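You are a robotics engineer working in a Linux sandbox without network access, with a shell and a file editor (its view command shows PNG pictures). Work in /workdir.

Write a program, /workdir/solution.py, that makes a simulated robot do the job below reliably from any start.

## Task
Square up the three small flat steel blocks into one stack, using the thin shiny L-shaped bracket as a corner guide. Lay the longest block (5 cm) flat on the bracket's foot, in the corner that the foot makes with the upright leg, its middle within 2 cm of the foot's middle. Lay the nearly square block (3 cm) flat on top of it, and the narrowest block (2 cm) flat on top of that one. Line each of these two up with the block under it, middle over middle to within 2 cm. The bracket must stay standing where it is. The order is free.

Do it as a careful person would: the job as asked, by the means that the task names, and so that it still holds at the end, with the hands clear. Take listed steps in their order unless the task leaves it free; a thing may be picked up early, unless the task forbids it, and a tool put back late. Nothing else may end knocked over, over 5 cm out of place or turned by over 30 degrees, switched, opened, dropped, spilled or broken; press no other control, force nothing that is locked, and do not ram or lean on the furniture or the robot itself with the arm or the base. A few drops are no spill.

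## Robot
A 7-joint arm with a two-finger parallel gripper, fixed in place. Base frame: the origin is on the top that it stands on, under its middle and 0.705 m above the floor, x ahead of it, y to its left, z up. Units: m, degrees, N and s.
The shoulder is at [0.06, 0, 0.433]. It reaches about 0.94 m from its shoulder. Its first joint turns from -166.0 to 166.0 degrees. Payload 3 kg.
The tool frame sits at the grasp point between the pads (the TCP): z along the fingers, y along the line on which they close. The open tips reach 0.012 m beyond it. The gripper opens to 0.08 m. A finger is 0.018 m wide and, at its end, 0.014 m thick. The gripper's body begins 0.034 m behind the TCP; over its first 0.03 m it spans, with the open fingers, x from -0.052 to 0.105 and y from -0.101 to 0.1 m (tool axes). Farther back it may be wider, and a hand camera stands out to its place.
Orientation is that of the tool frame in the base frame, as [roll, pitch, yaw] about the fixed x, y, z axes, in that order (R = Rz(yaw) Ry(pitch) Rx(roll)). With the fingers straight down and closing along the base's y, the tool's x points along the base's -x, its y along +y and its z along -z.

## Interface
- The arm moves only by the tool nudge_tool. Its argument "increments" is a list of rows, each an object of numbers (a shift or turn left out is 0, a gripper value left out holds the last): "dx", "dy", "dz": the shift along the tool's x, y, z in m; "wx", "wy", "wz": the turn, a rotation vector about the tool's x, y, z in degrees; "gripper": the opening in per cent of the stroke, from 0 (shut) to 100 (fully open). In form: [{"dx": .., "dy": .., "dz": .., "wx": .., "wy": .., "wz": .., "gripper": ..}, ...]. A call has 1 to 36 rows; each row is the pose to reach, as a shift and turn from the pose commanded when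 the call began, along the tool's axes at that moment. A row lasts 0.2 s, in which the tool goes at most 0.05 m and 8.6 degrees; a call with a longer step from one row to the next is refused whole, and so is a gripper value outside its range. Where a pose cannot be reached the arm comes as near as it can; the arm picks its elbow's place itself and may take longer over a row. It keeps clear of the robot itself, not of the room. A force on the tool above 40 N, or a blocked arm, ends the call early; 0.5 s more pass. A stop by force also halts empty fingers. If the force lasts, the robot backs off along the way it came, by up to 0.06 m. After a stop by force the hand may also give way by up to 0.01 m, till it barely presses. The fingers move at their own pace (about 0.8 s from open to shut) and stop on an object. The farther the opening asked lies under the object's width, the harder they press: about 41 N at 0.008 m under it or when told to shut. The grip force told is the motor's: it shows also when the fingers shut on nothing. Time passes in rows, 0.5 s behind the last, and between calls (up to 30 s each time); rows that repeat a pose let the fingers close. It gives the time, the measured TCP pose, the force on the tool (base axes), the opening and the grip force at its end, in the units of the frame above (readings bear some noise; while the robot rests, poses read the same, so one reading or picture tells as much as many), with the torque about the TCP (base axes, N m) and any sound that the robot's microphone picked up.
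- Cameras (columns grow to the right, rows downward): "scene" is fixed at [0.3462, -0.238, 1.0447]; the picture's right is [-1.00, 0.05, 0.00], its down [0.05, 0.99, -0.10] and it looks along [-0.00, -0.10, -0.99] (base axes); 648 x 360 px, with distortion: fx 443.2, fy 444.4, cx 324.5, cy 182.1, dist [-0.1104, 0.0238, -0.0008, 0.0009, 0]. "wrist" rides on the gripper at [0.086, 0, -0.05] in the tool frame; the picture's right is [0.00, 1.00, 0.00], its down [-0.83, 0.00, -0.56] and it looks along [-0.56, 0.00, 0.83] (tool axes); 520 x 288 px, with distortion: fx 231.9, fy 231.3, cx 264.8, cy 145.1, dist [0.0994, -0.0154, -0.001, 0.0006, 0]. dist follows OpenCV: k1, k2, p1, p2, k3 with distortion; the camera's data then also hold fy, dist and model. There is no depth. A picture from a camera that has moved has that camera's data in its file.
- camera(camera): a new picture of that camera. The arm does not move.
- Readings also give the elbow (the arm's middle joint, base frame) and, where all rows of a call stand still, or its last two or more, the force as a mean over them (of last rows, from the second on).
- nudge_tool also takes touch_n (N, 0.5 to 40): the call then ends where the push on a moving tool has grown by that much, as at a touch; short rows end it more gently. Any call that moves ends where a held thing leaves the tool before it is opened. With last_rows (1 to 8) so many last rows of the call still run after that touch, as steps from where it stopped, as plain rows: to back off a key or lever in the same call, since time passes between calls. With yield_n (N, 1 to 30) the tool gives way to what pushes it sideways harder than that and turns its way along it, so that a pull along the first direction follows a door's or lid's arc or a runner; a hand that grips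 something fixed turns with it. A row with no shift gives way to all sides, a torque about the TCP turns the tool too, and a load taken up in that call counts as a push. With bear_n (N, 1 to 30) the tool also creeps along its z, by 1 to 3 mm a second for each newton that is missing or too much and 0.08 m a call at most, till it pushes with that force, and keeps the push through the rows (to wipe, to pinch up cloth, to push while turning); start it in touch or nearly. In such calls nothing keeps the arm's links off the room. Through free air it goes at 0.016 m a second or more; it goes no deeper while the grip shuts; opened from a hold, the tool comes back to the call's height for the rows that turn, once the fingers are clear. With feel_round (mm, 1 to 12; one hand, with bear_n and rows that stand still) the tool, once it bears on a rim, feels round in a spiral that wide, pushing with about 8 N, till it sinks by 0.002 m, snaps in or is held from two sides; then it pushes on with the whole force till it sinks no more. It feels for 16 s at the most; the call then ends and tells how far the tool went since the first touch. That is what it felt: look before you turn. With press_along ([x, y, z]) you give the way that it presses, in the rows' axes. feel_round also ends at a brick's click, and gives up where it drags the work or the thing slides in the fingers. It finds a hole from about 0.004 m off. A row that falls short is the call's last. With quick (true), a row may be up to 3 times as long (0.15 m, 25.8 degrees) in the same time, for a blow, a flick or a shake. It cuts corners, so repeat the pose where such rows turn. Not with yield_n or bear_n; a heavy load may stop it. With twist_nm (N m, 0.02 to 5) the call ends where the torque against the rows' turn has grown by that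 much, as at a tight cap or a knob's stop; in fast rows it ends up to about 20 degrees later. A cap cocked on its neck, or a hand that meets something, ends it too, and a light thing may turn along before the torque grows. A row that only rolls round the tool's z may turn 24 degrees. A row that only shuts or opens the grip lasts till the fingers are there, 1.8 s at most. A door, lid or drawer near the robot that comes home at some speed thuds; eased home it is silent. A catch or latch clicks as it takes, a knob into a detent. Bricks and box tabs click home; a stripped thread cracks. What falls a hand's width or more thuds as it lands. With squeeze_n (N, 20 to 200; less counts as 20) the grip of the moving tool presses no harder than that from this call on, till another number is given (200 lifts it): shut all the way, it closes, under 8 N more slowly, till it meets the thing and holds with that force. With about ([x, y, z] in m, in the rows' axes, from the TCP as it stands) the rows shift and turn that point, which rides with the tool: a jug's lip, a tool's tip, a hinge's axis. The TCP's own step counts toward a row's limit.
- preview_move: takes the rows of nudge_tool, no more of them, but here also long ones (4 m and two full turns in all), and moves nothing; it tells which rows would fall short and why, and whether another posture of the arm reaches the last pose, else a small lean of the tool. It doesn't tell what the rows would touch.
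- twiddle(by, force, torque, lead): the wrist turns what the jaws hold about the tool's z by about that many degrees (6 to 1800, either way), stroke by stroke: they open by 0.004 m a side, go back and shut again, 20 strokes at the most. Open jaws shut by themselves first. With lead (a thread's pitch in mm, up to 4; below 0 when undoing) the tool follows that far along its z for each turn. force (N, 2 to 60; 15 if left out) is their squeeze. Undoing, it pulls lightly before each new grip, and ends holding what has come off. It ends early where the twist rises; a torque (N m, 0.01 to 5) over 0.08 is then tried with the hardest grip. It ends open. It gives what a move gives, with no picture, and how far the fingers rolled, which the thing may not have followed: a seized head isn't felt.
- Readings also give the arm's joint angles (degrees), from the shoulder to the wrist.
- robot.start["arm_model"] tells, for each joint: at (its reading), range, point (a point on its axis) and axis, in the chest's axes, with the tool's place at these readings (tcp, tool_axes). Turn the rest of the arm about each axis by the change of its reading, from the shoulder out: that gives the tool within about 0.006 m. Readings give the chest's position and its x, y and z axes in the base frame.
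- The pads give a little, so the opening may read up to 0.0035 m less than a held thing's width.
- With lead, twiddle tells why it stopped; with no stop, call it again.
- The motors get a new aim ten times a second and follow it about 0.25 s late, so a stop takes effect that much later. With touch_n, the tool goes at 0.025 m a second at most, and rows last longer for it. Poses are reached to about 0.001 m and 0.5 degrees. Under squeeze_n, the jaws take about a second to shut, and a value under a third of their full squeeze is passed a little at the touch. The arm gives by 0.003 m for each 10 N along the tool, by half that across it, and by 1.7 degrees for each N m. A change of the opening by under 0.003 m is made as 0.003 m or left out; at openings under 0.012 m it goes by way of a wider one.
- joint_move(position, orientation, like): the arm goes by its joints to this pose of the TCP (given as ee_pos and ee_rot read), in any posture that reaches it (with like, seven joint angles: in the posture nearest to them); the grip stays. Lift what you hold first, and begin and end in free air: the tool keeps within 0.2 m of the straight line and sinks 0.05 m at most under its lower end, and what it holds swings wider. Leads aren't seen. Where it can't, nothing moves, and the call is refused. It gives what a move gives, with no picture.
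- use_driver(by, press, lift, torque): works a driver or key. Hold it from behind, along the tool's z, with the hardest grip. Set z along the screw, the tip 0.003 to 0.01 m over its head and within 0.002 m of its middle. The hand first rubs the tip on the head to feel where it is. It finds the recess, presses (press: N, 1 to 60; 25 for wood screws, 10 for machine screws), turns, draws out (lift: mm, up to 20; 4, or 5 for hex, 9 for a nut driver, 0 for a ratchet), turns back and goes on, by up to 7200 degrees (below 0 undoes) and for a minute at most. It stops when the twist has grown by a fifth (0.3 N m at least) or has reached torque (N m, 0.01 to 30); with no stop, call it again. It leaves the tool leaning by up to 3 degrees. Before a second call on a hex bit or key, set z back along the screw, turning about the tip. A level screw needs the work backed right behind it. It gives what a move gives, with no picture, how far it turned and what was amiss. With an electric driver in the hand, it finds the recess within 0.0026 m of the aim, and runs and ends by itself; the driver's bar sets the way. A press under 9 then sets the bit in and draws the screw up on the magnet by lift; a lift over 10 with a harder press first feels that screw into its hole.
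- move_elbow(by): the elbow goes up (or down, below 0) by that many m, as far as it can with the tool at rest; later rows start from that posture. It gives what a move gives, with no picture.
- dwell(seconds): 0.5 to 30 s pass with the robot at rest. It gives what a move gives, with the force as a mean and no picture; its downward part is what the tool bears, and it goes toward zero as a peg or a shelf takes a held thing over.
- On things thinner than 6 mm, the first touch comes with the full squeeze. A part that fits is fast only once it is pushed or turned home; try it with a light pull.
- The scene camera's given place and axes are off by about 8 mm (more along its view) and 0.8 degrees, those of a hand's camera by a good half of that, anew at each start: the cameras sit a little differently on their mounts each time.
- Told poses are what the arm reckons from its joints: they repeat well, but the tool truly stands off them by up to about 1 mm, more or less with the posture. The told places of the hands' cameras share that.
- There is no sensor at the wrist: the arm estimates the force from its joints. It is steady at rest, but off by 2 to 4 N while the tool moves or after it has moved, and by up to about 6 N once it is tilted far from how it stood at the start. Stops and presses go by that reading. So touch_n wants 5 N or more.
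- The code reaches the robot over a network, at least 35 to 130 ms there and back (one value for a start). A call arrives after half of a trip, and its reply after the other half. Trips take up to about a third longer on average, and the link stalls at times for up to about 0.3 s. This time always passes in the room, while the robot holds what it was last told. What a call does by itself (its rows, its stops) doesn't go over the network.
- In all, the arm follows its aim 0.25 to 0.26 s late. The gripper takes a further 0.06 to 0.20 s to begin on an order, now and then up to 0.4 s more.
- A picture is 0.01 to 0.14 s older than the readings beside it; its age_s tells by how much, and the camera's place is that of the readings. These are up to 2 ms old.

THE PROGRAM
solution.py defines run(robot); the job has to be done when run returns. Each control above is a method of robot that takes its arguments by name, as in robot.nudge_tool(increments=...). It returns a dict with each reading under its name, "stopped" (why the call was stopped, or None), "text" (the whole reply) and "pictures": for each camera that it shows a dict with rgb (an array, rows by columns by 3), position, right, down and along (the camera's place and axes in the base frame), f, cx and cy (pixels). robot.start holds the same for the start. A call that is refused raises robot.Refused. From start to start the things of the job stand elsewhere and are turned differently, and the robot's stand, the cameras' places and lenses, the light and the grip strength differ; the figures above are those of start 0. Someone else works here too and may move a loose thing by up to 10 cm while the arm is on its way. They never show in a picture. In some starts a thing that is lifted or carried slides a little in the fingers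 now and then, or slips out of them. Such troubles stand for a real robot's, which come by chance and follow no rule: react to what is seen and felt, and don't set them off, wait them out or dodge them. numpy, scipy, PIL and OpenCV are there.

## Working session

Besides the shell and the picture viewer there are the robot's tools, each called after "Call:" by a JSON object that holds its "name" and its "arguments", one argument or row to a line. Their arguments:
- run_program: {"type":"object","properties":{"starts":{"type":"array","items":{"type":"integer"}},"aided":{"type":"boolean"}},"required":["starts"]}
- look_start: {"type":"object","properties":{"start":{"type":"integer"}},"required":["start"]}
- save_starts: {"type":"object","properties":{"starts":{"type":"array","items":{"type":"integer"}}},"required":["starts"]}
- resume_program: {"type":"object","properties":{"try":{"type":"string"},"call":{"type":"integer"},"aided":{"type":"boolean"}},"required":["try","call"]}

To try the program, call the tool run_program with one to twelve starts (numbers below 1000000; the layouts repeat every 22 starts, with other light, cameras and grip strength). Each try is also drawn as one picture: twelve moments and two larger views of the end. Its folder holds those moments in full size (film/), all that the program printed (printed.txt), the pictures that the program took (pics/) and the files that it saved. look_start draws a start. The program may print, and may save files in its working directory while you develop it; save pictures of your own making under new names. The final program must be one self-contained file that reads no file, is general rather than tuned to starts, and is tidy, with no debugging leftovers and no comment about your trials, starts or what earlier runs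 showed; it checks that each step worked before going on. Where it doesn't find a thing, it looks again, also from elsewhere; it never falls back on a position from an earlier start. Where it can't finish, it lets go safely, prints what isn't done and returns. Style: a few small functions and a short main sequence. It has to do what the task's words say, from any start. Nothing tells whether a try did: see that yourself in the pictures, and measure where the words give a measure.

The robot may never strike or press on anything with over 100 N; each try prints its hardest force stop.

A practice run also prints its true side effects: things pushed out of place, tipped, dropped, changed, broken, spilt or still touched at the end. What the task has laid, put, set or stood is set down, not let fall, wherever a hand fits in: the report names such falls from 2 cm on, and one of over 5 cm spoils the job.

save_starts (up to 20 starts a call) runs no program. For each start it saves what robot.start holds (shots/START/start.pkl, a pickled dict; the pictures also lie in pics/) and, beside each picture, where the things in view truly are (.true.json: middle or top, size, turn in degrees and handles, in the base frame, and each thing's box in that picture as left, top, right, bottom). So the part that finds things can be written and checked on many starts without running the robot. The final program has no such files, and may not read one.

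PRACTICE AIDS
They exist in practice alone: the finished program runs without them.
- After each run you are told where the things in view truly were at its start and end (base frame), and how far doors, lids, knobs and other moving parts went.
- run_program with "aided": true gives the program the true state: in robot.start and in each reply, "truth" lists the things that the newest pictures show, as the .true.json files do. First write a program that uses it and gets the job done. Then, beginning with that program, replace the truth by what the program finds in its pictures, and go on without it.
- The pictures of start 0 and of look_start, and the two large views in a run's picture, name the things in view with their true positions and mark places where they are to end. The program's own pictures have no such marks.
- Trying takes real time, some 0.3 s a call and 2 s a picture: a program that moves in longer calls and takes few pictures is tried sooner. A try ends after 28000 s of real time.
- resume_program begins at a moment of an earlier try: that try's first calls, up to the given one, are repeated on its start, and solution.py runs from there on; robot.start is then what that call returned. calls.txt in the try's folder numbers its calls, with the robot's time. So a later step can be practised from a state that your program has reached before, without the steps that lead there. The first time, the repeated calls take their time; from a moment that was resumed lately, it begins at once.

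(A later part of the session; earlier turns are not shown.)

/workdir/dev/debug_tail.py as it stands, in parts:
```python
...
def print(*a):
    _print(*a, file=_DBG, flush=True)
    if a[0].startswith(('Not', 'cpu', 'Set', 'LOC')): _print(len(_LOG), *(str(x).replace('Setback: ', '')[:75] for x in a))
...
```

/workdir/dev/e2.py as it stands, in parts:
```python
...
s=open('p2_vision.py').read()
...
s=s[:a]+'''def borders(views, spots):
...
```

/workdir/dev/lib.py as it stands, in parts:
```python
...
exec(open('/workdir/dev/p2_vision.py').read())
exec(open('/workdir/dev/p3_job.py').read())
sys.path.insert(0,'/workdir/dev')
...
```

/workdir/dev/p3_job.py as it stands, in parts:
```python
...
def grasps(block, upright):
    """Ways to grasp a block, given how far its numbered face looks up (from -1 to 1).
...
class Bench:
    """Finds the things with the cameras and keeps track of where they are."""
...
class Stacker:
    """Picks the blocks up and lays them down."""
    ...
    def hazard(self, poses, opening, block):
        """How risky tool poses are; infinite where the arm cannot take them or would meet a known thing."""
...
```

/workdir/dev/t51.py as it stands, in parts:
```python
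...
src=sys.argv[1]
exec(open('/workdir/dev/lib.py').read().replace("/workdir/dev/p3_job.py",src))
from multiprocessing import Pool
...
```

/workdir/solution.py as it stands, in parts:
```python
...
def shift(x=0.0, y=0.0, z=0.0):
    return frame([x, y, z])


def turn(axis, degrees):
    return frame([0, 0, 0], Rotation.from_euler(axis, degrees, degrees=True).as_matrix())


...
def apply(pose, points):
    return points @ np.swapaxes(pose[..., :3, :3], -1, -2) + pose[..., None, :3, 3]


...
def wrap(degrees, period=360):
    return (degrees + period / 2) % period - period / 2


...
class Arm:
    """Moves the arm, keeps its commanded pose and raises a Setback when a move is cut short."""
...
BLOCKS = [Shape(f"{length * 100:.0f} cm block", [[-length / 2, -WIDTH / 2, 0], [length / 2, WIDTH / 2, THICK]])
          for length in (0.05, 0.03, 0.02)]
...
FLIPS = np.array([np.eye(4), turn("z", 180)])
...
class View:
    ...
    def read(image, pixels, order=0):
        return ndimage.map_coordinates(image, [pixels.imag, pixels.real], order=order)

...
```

Call:
{"name": "run_program", "arguments": {
  "starts": [473,474,475,476,477,478,479,480,481,482,483]
}}

```text
start 473: the program ran to its end; ended at 220 s after 127 calls; force stops 0; side effects: none; picture: runs/050_start473/film.png
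truly, at the start (base frame, m): 50 mm gauge block middle [0.758, 0.08, 0.005], turned -89.0 degrees; angle bracket middle [0.405, -0.051, 0.03], turned -92.0 degrees; 30 mm gauge block middle [0.29, -0.06, 0.005], turned 45.0 degrees; 20 mm gauge block middle [0.361, 0.092, 0.005], turned 87.0 degrees; scanner power key middle [0.211, 0.198, 0.07], slid to -0.0 (shut 0.0, open 0.002); red scanner panel middle [0.251, 0.32, 0.05], turned 0.0 degrees; turntable switch middle [0.786, 0.208, 0.039], slid to 0.0 (shut 0.0, open 0.018); turntable plate middle [0.72, 0.33, 0.037], turned to 0.0 degrees (shut 0.0, open 360.0); scanning turntable middle [0.72, 0.315, 0.015], turned 0.0 degrees
truly, at the end (base frame, m): 50 mm gauge block middle [0.405, -0.05, 0.007], turned 88.0 degrees; angle bracket middle [0.405, -0.051, 0.03], turned -92.0 degrees; 30 mm gauge block middle [0.405, -0.048, 0.016], turned -92.0 degrees; 20 mm gauge block middle [0.406, -0.046, 0.025], turned 88.0 degrees; scanner scan key middle [0.211, 0.238, 0.07], slid to -0.0 (shut 0.0, open 0.002); lens shutter middle [0.376, 0.307, 0.037], slid to 0.0 (shut 0.0, open 0.034); red scanner panel middle [0.251, 0.32, 0.05], turned 0.0 degrees
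truly, parts that move: scanner power key slides from 0 (shut) to 2 (open) mm: -0 at the start, -0 to -0 on the way, -0 at the end; turntable switch slides from 0 (shut) to 18 (open) mm: 0 at the start, 0 to 0 on the way, 0 at the end; turntable plate turns from 0 (shut) to 360 (open) degrees: 0 at the start, 0 to 0 on the way, 0 at the end; lens shutter slides from 0 (shut) to 34 (open) mm: 0 at the start, 0 to 0 on the way, 0 at the end; scanner scan key slides from 0 (shut) to 2 (open) mm: -0 at the start, -0 to -0 on the way, -0 at the end
Setback: the 5 cm block is not where it was

start 474: the program ran to its end; ended at 208 s after 125 calls; force stops 0; side effects: none; picture: runs/050_start474/film.png
truly, at the start (base frame, m): 50 mm gauge block middle [0.707, -0.02, 0.005], turned -129.0 degrees; angle bracket middle [0.597, 0.112, 0.03], turned 96.0 degrees; 30 mm gauge block middle [0.457, -0.067, 0.005], turned 47.0 degrees; 20 mm gauge block middle [0.631, -0.044, 0.005], turned -98.0 degrees
truly, at the end (base frame, m): 50 mm gauge block middle [0.598, 0.109, 0.007], turned -84.0 degrees; angle bracket middle [0.597, 0.111, 0.03], turned 96.0 degrees; 30 mm gauge block middle [0.597, 0.108, 0.016], turned 96.0 degrees; 20 mm gauge block middle [0.597, 0.108, 0.025], turned -84.0 degrees; turntable plate middle [0.77, 0.33, 0.037], turned to 0.0 degrees (shut 0.0, open 360.0); scanning turntable middle [0.77, 0.315, 0.015], turned 0.0 degrees; lens shutter middle [0.426, 0.307, 0.037], slid to 0.0 (shut 0.0, open 0.034); red scanner panel middle [0.301, 0.32, 0.05], turned 0.0 degrees; cast bearing flange middle [0.97, 0.36, 0.025], turned 0.0 degrees
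truly, parts that move: scanner power key slides from 0 (shut) to 2 (open) mm: -0 at the start, -0 to -0 on the way, -0 at the end; scanner scan key slides from 0 (shut) to 2 (open) mm: -0 at the start, -0 to -0 on the way, -0 at the end; lens shutter slides from 0 (shut) to 34 (open) mm: 0 at the start, 0 to 0 on the way, 0 at the end; turntable switch slides from 0 (shut) to 18 (open) mm: 0 at the start, 0 to 0 on the way, 0 at the end; turntable plate turns from 0 (shut) to 360 (open) degrees: 0 at the start, 0 to 0 on the way, 0 at the end; battery latch turns from 0 (shut) to 90 (open) degrees: 0 at the start, 0 to 0 on the way, 0 at the end
Setback: the 3 cm block is not where it was

start 475: the program ran to its end; ended at 206 s after 123 calls; force stops 0; side effects: none; picture: runs/050_start475/film.png
truly, at the start (base frame, m): 50 mm gauge block middle [0.879, 0.083, 0.005], turned 32.0 degrees; angle bracket middle [0.769, 0.047, 0.03], turned -147.0 degrees; 30 mm gauge block middle [0.421, 0.105, 0.005], turned 87.0 degrees; 20 mm gauge block middle [0.572, 0.078, 0.005], turned -126.0 degrees
truly, at the end (base frame, m): 50 mm gauge block middle [0.773, 0.049, 0.007], turned 34.0 degrees; angle bracket middle [0.771, 0.048, 0.03], turned -146.0 degrees; 30 mm gauge block middle [0.776, 0.051, 0.016], turned 34.0 degrees; 20 mm gauge block middle [0.773, 0.048, 0.025], turned -146.0 degrees; turntable switch middle [0.986, 0.208, 0.039], slid to 0.0 (shut 0.0, open 0.018); lens shutter middle [0.576, 0.307, 0.037], slid to 0.0 (shut 0.0, open 0.034); scanning turntable middle [0.92, 0.315, 0.015], turned 0.0 degrees; turntable plate middle [0.92, 0.33, 0.037], turned to 0.0 degrees (shut 0.0, open 360.0); red scanner panel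 middle [0.451, 0.32, 0.05], turned 0.0 degrees; primed door hinge half middle [1.11, 0.22, 0.029], turned 20.0 degrees
truly, parts that move: scanner scan key slides from 0 (shut) to 2 (open) mm: -0 at the start, -0 to -0 on the way, -0 at the end; lens shutter slides from 0 (shut) to 34 (open) mm: 0 at the start, 0 to 0 on the way, 0 at the end; turntable switch slides from 0 (shut) to 18 (open) mm: 0 at the start, 0 to 0 on the way, 0 at the end; turntable plate turns from 0 (shut) to 360 (open) degrees: 0 at the start, 0 to 0 on the way, 0 at the end; battery latch turns from 0 (shut) to 90 (open) degrees: 0 at the start, 0 to 0 on the way, 0 at the end; scanner power key slides from 0 (shut) to 2 (open) mm: -0 at the start, -0 to -0 on the way, -0 at the end

start 476: the program ran to its end; ended at 192 s after 113 calls; force stops 0; side effects: none; picture: runs/050_start476/film.png
truly, at the start (base frame, m): 50 mm gauge block middle [0.624, -0.112, 0.005], turned 162.0 degrees; angle bracket middle [0.708, -0.094, 0.03], turned 164.0 degrees; 30 mm gauge block middle [0.619, 0.041, 0.005], turned 18.0 degrees; 20 mm gauge block middle [0.378, -0.081, 0.005], turned -157.0 degrees; lens shutter middle [0.376, 0.307, 0.037], slid to 0.0 (shut 0.0, open 0.034); red scanner panel middle [0.251, 0.32, 0.05], turned 0.0 degrees; scanner scan key middle [0.211, 0.238, 0.07], slid to -0.0 (shut 0.0, open 0.002); scanner power key middle [0.211, 0.198, 0.07], slid to -0.0 (shut 0.0, open 0.002); battery latch middle [0.206, 0.405, 0.106], turned to 0.0 degrees (shut 0.0, open 90.0); turntable plate middle [0.72, 0.33, 0.037], turned to 0.0 degrees (shut 0.0, open 360.0); scanning turntable middle [0.72, 0.315, 0.015], turned 0.0 degrees; battery pack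 middle [0.206, 0.425, 0.084], turned 0.0 degrees; turntable switch middle [0.786, 0.208, 0.039], slid to 0.0 (shut 0.0, open 0.018); bright steel bracket middle [0.55, 0.56, 0.02], turned 0.0 degrees
truly, at the end (base frame, m): 50 mm gauge block middle [0.713, -0.096, 0.007], turned -16.0 degrees; angle bracket middle [0.711, -0.095, 0.03], turned 164.0 degrees; 30 mm gauge block middle [0.714, -0.096, 0.016], turned -17.0 degrees; 20 mm gauge block middle [0.714, -0.096, 0.025], turned -17.0 degrees; turntable switch middle [0.786, 0.208, 0.039], slid to 0.0 (shut 0.0, open 0.018); primed door hinge half middle [0.91, 0.22, 0.029], turned 20.0 degrees; scanning turntable middle [0.72, 0.315, 0.015], turned 0.0 degrees; turntable plate middle [0.72, 0.33, 0.037], turned to 0.0 degrees (shut 0.0, open 360.0)
truly, parts that move: lens shutter slides from 0 (shut) to 34 (open) mm: 0 at the start, 0 to 0 on the way, 0 at the end; scanner scan key slides from 0 (shut) to 2 (open) mm: -0 at the start, -0 to -0 on the way, -0 at the end; scanner power key slides from 0 (shut) to 2 (open) mm: -0 at the start, -0 to -0 on the way, -0 at the end; battery latch turns from 0 (shut) to 90 (open) degrees: 0 at the start, 0 to 0 on the way, 0 at the end; turntable plate turns from 0 (shut) to 360 (open) degrees: 0 at the start, 0 to 0 on the way, 0 at the end; turntable switch slides from 0 (shut) to 18 (open) mm: 0 at the start, 0 to 0 on the way, 0 at the end

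start 477: the program ran to its end; ended at 589 s after 330 calls; force stops 0; side effects: none; picture: runs/050_start477/film.png
truly, at the start (base frame, m): 50 mm gauge block middle [0.892, 0.056, 0.005], turned -42.0 degrees; angle bracket middle [0.497, 0.091, 0.03], turned 20.0 degrees; 30 mm gauge block middle [0.633, -0.019, 0.005], turned -26.0 degrees; 20 mm gauge block middle [0.703, 0.026, 0.005], turned 84.0 degrees; lens shutter middle [0.376, 0.307, 0.037], slid to 0.0 (shut 0.0, open 0.034); scanner power key middle [0.211, 0.198, 0.07], slid to -0.0 (shut 0.0, open 0.002); scanner scan key middle [0.211, 0.238, 0.07], slid to -0.0 (shut 0.0, open 0.002); red scanner panel middle [0.251, 0.32, 0.05], turned 0.0 degrees; battery latch middle [0.206, 0.405, 0.106], turned to 0.0 degrees (shut 0.0, open 90.0); turntable plate middle [0.72, 0.33, 0.037], turned to 0.0 degrees (shut 0.0, open 360.0); scanning turntable middle [0.72, 0.315, 0.015], turned 0.0 degrees; turntable switch middle [0.786, 0.208, 0.039], slid to 0.0 (shut 0.0, open 0.018); battery pack middle [0.206, 0.425, 0.084], turned 0.0 degrees
truly, at the end (base frame, m): 50 mm gauge block middle [0.497, 0.091, 0.007], turned -160.0 degrees; angle bracket middle [0.497, 0.091, 0.03], turned 20.0 degrees; 30 mm gauge block middle [0.493, 0.09, 0.016], turned 21.0 degrees; 20 mm gauge block middle [0.494, 0.091, 0.025], turned 20.0 degrees; lens shutter middle [0.376, 0.307, 0.037], slid to 0.0 (shut 0.0, open 0.034); turntable switch middle [0.786, 0.208, 0.039], slid to 0.0 (shut 0.0, open 0.018); scanning turntable middle [0.72, 0.315, 0.015], turned 0.0 degrees; turntable plate middle [0.72, 0.33, 0.037], turned to 0.0 degrees (shut 0.0, open 360.0); scanner power key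 middle [0.211, 0.198, 0.07], slid to -0.0 (shut 0.0, open 0.002); scanner scan key middle [0.211, 0.238, 0.07], slid to -0.0 (shut 0.0, open 0.002); red scanner panel middle [0.251, 0.32, 0.05], turned 0.0 degrees; primed door hinge half middle [0.91, 0.22, 0.029], turned 20.0 degrees
truly, parts that move: lens shutter slides from 0 (shut) to 34 (open) mm: 0 at the start, 0 to 0 on the way, 0 at the end; scanner power key slides from 0 (shut) to 2 (open) mm: -0 at the start, -0 to -0 on the way, -0 at the end; scanner scan key slides from 0 (shut) to 2 (open) mm: -0 at the start, -0 to -0 on the way, -0 at the end; battery latch turns from 0 (shut) to 90 (open) degrees: 0 at the start, 0 to 0 on the way, 0 at the end; turntable plate turns from 0 (shut) to 360 (open) degrees: 0 at the start, 0 to 0 on the way, 0 at the end; turntable switch slides from 0 (shut) to 18 (open) mm: 0 at the start, 0 to 0 on the way, 0 at the end
Setback: the 5 cm block is not where it was
Setback: a block slipped out of the fingers
Setback: a block slipped out of the fingers
Setback: a block slipped out of the fingers
Setback: a block slipped out of the fingers

start 478: the program ran to its end; ended at 93 s after 80 calls; force stops 0; side effects: none; picture: runs/050_start478/film.png
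truly, at the start (base frame, m): 50 mm gauge block middle [0.532, -0.673, 0.005], turned 169.0 degrees; angle bracket middle [0.234, -0.303, 0.03], turned -178.0 degrees; 30 mm gauge block middle [0.258, -0.17, 0.005], turned -89.0 degrees; 20 mm gauge block middle [0.289, -0.442, 0.005], turned 6.0 degrees
truly, at the end (base frame, m): 50 mm gauge block middle [0.58, -0.71, 0.005], turned 156.0 degrees; angle bracket middle [0.234, -0.303, 0.03], turned -178.0 degrees; 30 mm gauge block middle [0.258, -0.17, 0.005], turned -89.0 degrees; turntable switch middle [0.632, -0.338, 0.039], slid to 0.0 (shut 0.0, open 0.018); primed door hinge half middle [0.728, -0.417, 0.029], turned -25.0 degrees
truly, parts that move: turntable switch slides from 0 (shut) to 18 (open) mm: 0 at the start, 0 to 0 on the way, 0 at the end; turntable plate turns from 0 (shut) to 360 (open) degrees: 0 at the start, 0 to 0 on the way, 0 at the end; lens shutter slides from 0 (shut) to 34 (open) mm: 0 at the start, 0 to 0 on the way, 0 at the end; battery latch turns from 0 (shut) to 90 (open) degrees: 0 at the start, 0 to 0 on the way, 0 at the end; scanner power key slides from 0 (shut) to 2 (open) mm: -0 at the start, -0 to -0 on the way, -0 at the end
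Setback: the 5 cm block is not where it was
Setback: there is no way to move the 5 cm block
Setback: there is no way to move the 5 cm block
Setback: there is no way to move the 5 cm block
Setback: there is no way to move the 5 cm block
Setback: there is no way to move the 5 cm block
Setback: there is no way to move the 5 cm block
Setback: there is no way to move the 5 cm block
Setback: there is no way to move the 5 cm block
Setback: there is no way to move the 5 cm block
Setback: there is no way to move the 5 cm block
Setback: there is no way to move the 5 cm block
Setback: there is no way to move the 5 cm block
Setback: there is no way to move the 5 cm block
Setback: there is no way to move the 5 cm block
Setback: there is no way to move the 5 cm block
Not done: the 5 cm block is not on the stack.
Not done: the 3 cm block is not on the stack.
Not done: the 2 cm block is not on the stack.

start 479: the program ran to its end; ended at 458 s after 258 calls; force stops 0; side effects: none; picture: runs/050_start479/film.png
truly, at the start (base frame, m): 50 mm gauge block middle [0.886, 0.023, 0.005], turned -35.0 degrees; angle bracket middle [0.502, 0.025, 0.03], turned -96.0 degrees; 30 mm gauge block middle [0.317, 0.058, 0.005], turned -148.0 degrees; 20 mm gauge block middle [0.7, -0.099, 0.005], turned 76.0 degrees; turntable switch middle [0.786, 0.208, 0.039], slid to 0.0 (shut 0.0, open 0.018); lens shutter middle [0.376, 0.307, 0.037], slid to 0.0 (shut 0.0, open 0.034); scanning turntable middle [0.72, 0.315, 0.015], turned 0.0 degrees; turntable plate middle [0.72, 0.33, 0.037], turned to 0.0 degrees (shut 0.0, open 360.0); scanner power key middle [0.211, 0.198, 0.07], slid to -0.0 (shut 0.0, open 0.002); scanner scan key middle [0.211, 0.238, 0.07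], slid to -0.0 (shut 0.0, open 0.002)
truly, at the end (base frame, m): 50 mm gauge block middle [0.503, 0.029, 0.007], turned 84.0 degrees; angle bracket middle [0.502, 0.027, 0.03], turned -96.0 degrees; 30 mm gauge block middle [0.502, 0.031, 0.016], turned 85.0 degrees; 20 mm gauge block middle [0.502, 0.031, 0.025], turned -95.0 degrees; scanner power key middle [0.211, 0.198, 0.07], slid to -0.0 (shut 0.0, open 0.002); scanner scan key middle [0.211, 0.238, 0.07], slid to -0.0 (shut 0.0, open 0.002); red scanner panel middle [0.251, 0.32, 0.05], turned 0.0 degrees; turntable switch middle [0.786, 0.208, 0.039], slid to 0.0 (shut 0.0, open 0.018); scanning turntable middle [0.72, 0.315, 0.015], turned 0.0 degrees; turntable plate middle [0.72, 0.33, 0.037], turned to 0.0 degrees (shut 0.0, open 360.0)
truly, parts that move: turntable switch slides from 0 (shut) to 18 (open) mm: 0 at the start, 0 to 0 on the way, 0 at the end; lens shutter slides from 0 (shut) to 34 (open) mm: 0 at the start, 0 to 0 on the way, 0 at the end; turntable plate turns from 0 (shut) to 360 (open) degrees: 0 at the start, 0 to 0 on the way, 0 at the end; scanner power key slides from 0 (shut) to 2 (open) mm: -0 at the start, -0 to -0 on the way, -0 at the end; scanner scan key slides from 0 (shut) to 2 (open) mm: -0 at the start, -0 to -0 on the way, -0 at the end
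Setback: a block slipped out of the fingers
Setback: a block slipped out of the fingers

start 480: the program ran to its end; ended at 370 s after 224 calls; force stops 0; side effects: none; picture: runs/050_start480/film.png
truly, at the start (base frame, m): 50 mm gauge block middle [0.882, -0.108, 0.005], turned 118.0 degrees; angle bracket middle [0.615, -0.042, 0.03], turned 154.0 degrees; 30 mm gauge block middle [0.296, -0.108, 0.005], turned -82.0 degrees; 20 mm gauge block middle [0.679, 0.018, 0.005], turned 7.0 degrees; scanner power key middle [0.211, 0.198, 0.07], slid to -0.0 (shut 0.0, open 0.002); lens shutter middle [0.376, 0.307, 0.037], slid to 0.0 (shut 0.0, open 0.034)
truly, at the end (base frame, m): 50 mm gauge block middle [0.617, -0.042, 0.007], turned 154.0 degrees; angle bracket middle [0.615, -0.042, 0.03], turned 154.0 degrees; 30 mm gauge block middle [0.619, -0.043, 0.016], turned 153.0 degrees; 20 mm gauge block middle [0.619, -0.043, 0.025], turned 153.0 degrees; turntable switch middle [0.786, 0.208, 0.039], slid to 0.0 (shut 0.0, open 0.018); scanning turntable middle [0.72, 0.315, 0.015], turned 0.0 degrees; turntable plate middle [0.72, 0.33, 0.037], turned to 0.0 degrees (shut 0.0, open 360.0); primed door hinge half middle [0.91, 0.22, 0.029], turned 20.0 degrees
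truly, parts that move: scanner power key slides from 0 (shut) to 2 (open) mm: -0 at the start, -0 to -0 on the way, -0 at the end; lens shutter slides from 0 (shut) to 34 (open) mm: 0 at the start, 0 to 0 on the way, 0 at the end; turntable switch slides from 0 (shut) to 18 (open) mm: 0 at the start, 0 to 0 on the way, 0 at the end; turntable plate turns from 0 (shut) to 360 (open) degrees: 0 at the start, 0 to 0 on the way, 0 at the end; scanner scan key slides from 0 (shut) to 2 (open) mm: -0 at the start, -0 to -0 on the way, -0 at the end
Setback: a block slipped out of the fingers
Setback: a block slipped out of the fingers

start 481: the program ran to its end; ended at 225 s after 131 calls; force stops 0; side effects: none; picture: runs/050_start481/film.png
truly, at the start (base frame, m): 50 mm gauge block middle [0.72, -0.077, 0.005], turned -66.0 degrees; angle bracket middle [0.813, 0.091, 0.03], turned -161.0 degrees; 30 mm gauge block middle [0.282, 0.041, 0.005], turned -18.0 degrees; 20 mm gauge block middle [0.355, -0.106, 0.005], turned 141.0 degrees
truly, at the end (base frame, m): 50 mm gauge block middle [0.815, 0.092, 0.007], turned 19.0 degrees; angle bracket middle [0.814, 0.091, 0.03], turned -161.0 degrees; 30 mm gauge block middle [0.814, 0.091, 0.016], turned -161.0 degrees; 20 mm gauge block middle [0.815, 0.091, 0.025], turned 20.0 degrees; primed door hinge half middle [0.91, 0.22, 0.029], turned 20.0 degrees; turntable plate middle [0.72, 0.33, 0.037], turned to 0.0 degrees (shut 0.0, open 360.0); scanning turntable middle [0.72, 0.315, 0.015], turned 0.0 degrees; cast bearing flange middle [0.92, 0.36, 0.025], turned 0.0 degrees; microfibre cloth middle [1.127, 0.248, 0.003], its own corners [[1.027, 0.145, 0.003], [1.224, 0.146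, 0.003], [1.224, 0.344, 0.003], [1.027, 0.343, 0.004]], 100% lying open; lab beaker middle [0.8, 0.52, 0.048], turned 0.0 degrees; door latch housing middle [0.938, 0.498, 0.026], turned -15.0 degrees
truly, parts that move: turntable switch slides from 0 (shut) to 18 (open) mm: 0 at the start, 0 to 0 on the way, 0 at the end; turntable plate turns from 0 (shut) to 360 (open) degrees: 0 at the start, 0 to 0 on the way, 0 at the end; scanner power key slides from 0 (shut) to 2 (open) mm: -0 at the start, -0 to -0 on the way, -0 at the end; scanner scan key slides from 0 (shut) to 2 (open) mm: -0 at the start, -0 to -0 on the way, -0 at the end; lens shutter slides from 0 (shut) to 34 (open) mm: 0 at the start, 0 to 0 on the way, 0 at the end; battery latch turns from 0 (shut) to 90 (open) degrees: 0 at the start, 0 to 0 on the way, 0 at the end; matting spray trigger turns from 0 (shut) to 20 (open) degrees: -0 at the start, -0 to -0 on the way, -0 at the end

start 482: the program ran to its end; ended at 217 s after 133 calls; force stops 0; side effects: none; picture: runs/050_start482/film.png
truly, at the start (base frame, m): 50 mm gauge block middle [0.502, -0.565, 0.005], turned -158.0 degrees; angle bracket middle [0.364, -0.389, 0.03], turned -148.0 degrees; 30 mm gauge block middle [0.12, -0.223, 0.005], turned 5.0 degrees; 20 mm gauge block middle [0.418, -0.31, 0.005], turned 163.0 degrees
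truly, at the end (base frame, m): 50 mm gauge block middle [0.366, -0.387, 0.007], turned -149.0 degrees; angle bracket middle [0.364, -0.389, 0.03], turned -148.0 degrees; 30 mm gauge block middle [0.367, -0.387, 0.016], turned -150.0 degrees; 20 mm gauge block middle [0.367, -0.387, 0.025], turned 31.0 degrees; lens shutter middle [0.483, -0.049, 0.037], slid to 0.0 (shut 0.0, open 0.034); turntable switch middle [0.703, -0.408, 0.039], slid to 0.0 (shut 0.0, open 0.018); scanner scan key middle [0.317, 0.019, 0.07], slid to -0.0 (shut 0.0, open 0.002); red scanner panel middle [0.403, 0.049, 0.05], turned -45.0 degrees; scanning turntable middle [0.732, -0.286, 0.015], turned -45.0 degrees; turntable plate middle [0.743, -0.275, 0.037], turned to 0.0 degrees (shut 0.0, open 360.0)
truly, parts that move: turntable switch slides from 0 (shut) to 18 (open) mm: 0 at the start, 0 to 0 on the way, 0 at the end; scanner power key slides from 0 (shut) to 2 (open) mm: -0 at the start, -0 to -0 on the way, -0 at the end; lens shutter slides from 0 (shut) to 34 (open) mm: 0 at the start, 0 to 0 on the way, 0 at the end; scanner scan key slides from 0 (shut) to 2 (open) mm: -0 at the start, -0 to -0 on the way, -0 at the end; turntable plate turns from 0 (shut) to 360 (open) degrees: 0 at the start, 0 to 0 on the way, 0 at the end; battery latch turns from 0 (shut) to 90 (open) degrees: 0 at the start, 0 to 0 on the way, 0 at the end
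Setback: the 3 cm block is not where it was

start 483: the program ran to its end; ended at 269 s after 149 calls; force stops 0; side effects: none; picture: runs/050_start483/film.png
truly, at the start (base frame, m): 50 mm gauge block middle [0.768, -0.023, 0.005], turned -96.0 degrees; angle bracket middle [0.616, 0.006, 0.03], turned 18.0 degrees; 30 mm gauge block middle [0.607, 0.073, 0.005], turned -27.0 degrees; 20 mm gauge block middle [0.32, -0.066, 0.005], turned 0.0 degrees; turntable switch middle [0.786, 0.208, 0.039], slid to 0.0 (shut 0.0, open 0.018); turntable plate middle [0.72, 0.33, 0.037], turned to 0.0 degrees (shut 0.0, open 360.0); scanning turntable middle [0.72, 0.315, 0.015], turned 0.0 degrees; red scanner panel middle [0.251, 0.32, 0.05], turned 0.0 degrees
truly, at the end (base frame, m): 50 mm gauge block middle [0.613, 0.005, 0.007], turned 17.0 degrees; angle bracket middle [0.615, 0.005, 0.03], turned 17.0 degrees; 30 mm gauge block middle [0.612, 0.004, 0.016], turned -163.0 degrees; 20 mm gauge block middle [0.612, 0.004, 0.025], turned 18.0 degrees; turntable switch middle [0.786, 0.208, 0.039], slid to 0.0 (shut 0.0, open 0.018); scanning turntable middle [0.72, 0.315, 0.015], turned 0.0 degrees; turntable plate middle [0.72, 0.33, 0.037], turned to 0.0 degrees (shut 0.0, open 360.0); primed door hinge half middle [0.91, 0.22, 0.029], turned 20.0 degrees; lens shutter middle [0.376, 0.307, 0.037], slid to 0.0 (shut 0.0, open 0.034)
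truly, parts that move: turntable switch slides from 0 (shut) to 18 (open) mm: 0 at the start, 0 to 0 on the way, 0 at the end; turntable plate turns from 0 (shut) to 360 (open) degrees: 0 at the start, 0 to 0 on the way, 0 at the end; lens shutter slides from 0 (shut) to 34 (open) mm: 0 at the start, 0 to 0 on the way, 0 at the end
Setback: the 5 cm block is not where it was
```

View /workdir/runs/050_start478/film.png

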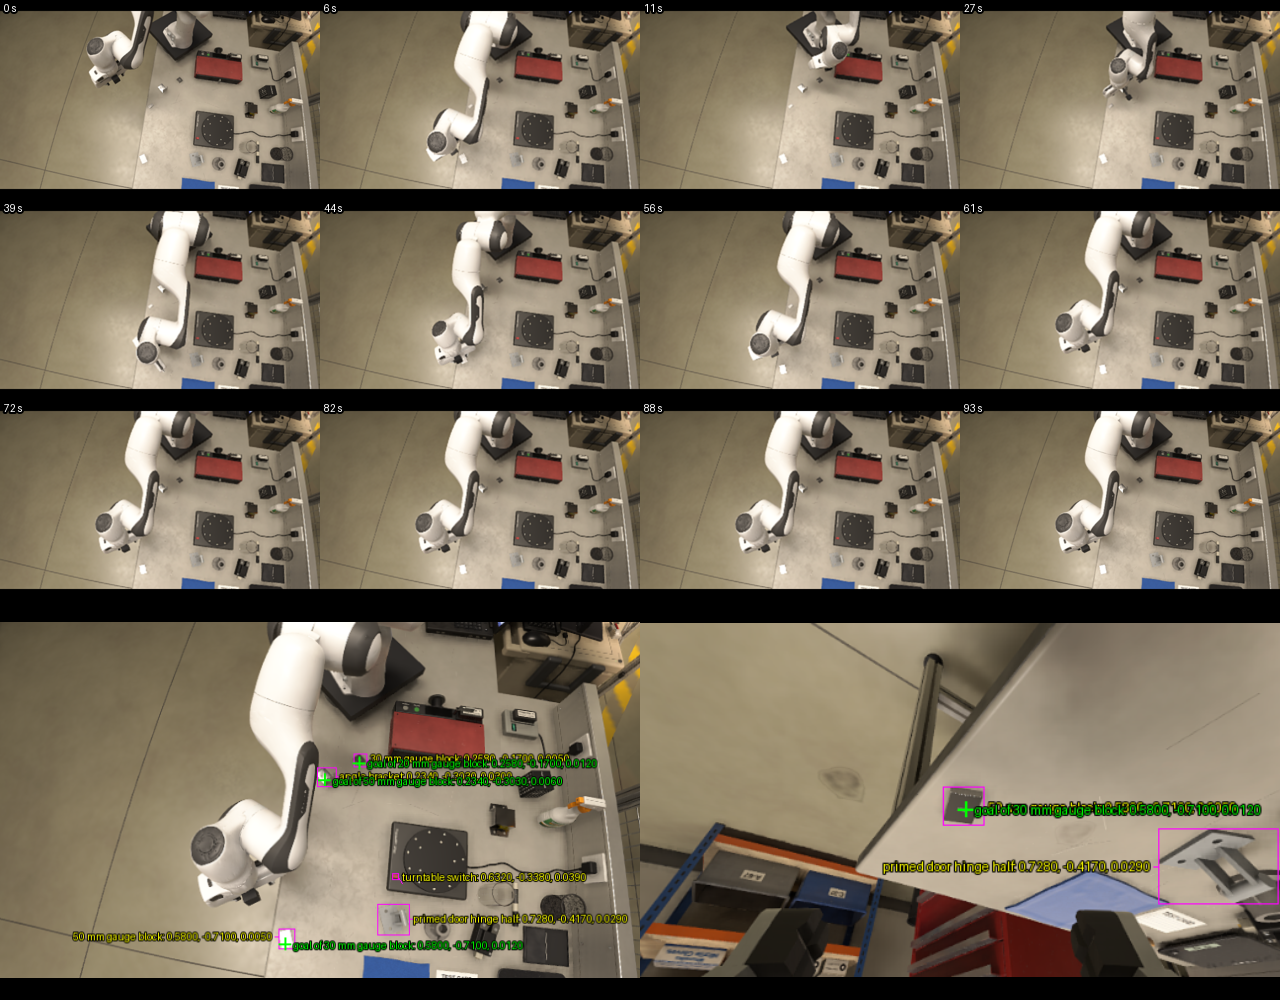

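```bash
cd /workdir/dev && mkdir -p old/v6 && cp p[123]_*.py ../solution.py old/v6/ && cat > t52.py <<'EOF'
import sys
exec(open('/workdir/dev/lib.py').read().replace("/workdir/dev/p3_job.py",sys.argv[1]))
class FakeRobot: pass
r=FakeRobot(); r.start=_st0; arm=Arm(r); b=Bench(arm); s=Stacker(arm,b)
clutter=lambda views,pts: np.zeros(pts.shape[:-1])
blk=BLOCKS[0]; ways=grasps(blk,1.0)
p=shift(.58,-.71)@turn('z',156); u=(p[:2,3]-[.06,0]); R=np.linalg.norm(u); u/=R
print('middle',R,'corners',np.linalg.norm(apply(p,blk.corners[0][::2])[:,:2]-[.06,0],axis=1).round(3).tolist(),'yaw to radial',wrap(156-np.degrees(np.arctan2(u[1],u[0])),180))
for rel in (0,15,30,45,60,75,90):
    best=None
    for R in np.arange(.90,.83,-.003):
        p=shift(.06+R,0)@turn('z',rel); b.places={}
        h=s.hazard((p@FLIPS)[:,None]@ways.entry,ways.span+.024,blk)
        if np.isfinite(h.min()): best=R; break
    print(rel,round(best,3),end=' | ')
print()
EOF
export OMP_NUM_THREADS=1; python3 t52.py /workdir/dev/old/v5/p3_job.py & python3 t52.py /workdir/dev/p3_job.py > /tmp/new.txt; wait; cat /tmp/new.txt
```

```text
middle 0.880056816347672 corners [0.893, 0.91, 0.85, 0.867] yaw to radial 29.781162734385475
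0 0.867 | 15 0.867 | 30 0.861 | 45 0.852 | 60 0.858 | 75 0.861 | 90 0.861 | 
middle 0.880056816347672 corners [0.893, 0.91, 0.85, 0.867] yaw to radial 29.781162734385475
0 0.867 | 15 0.867 | 30 0.861 | 45 0.852 | 60 0.858 | 75 0.861 | 90 0.861 | 
```

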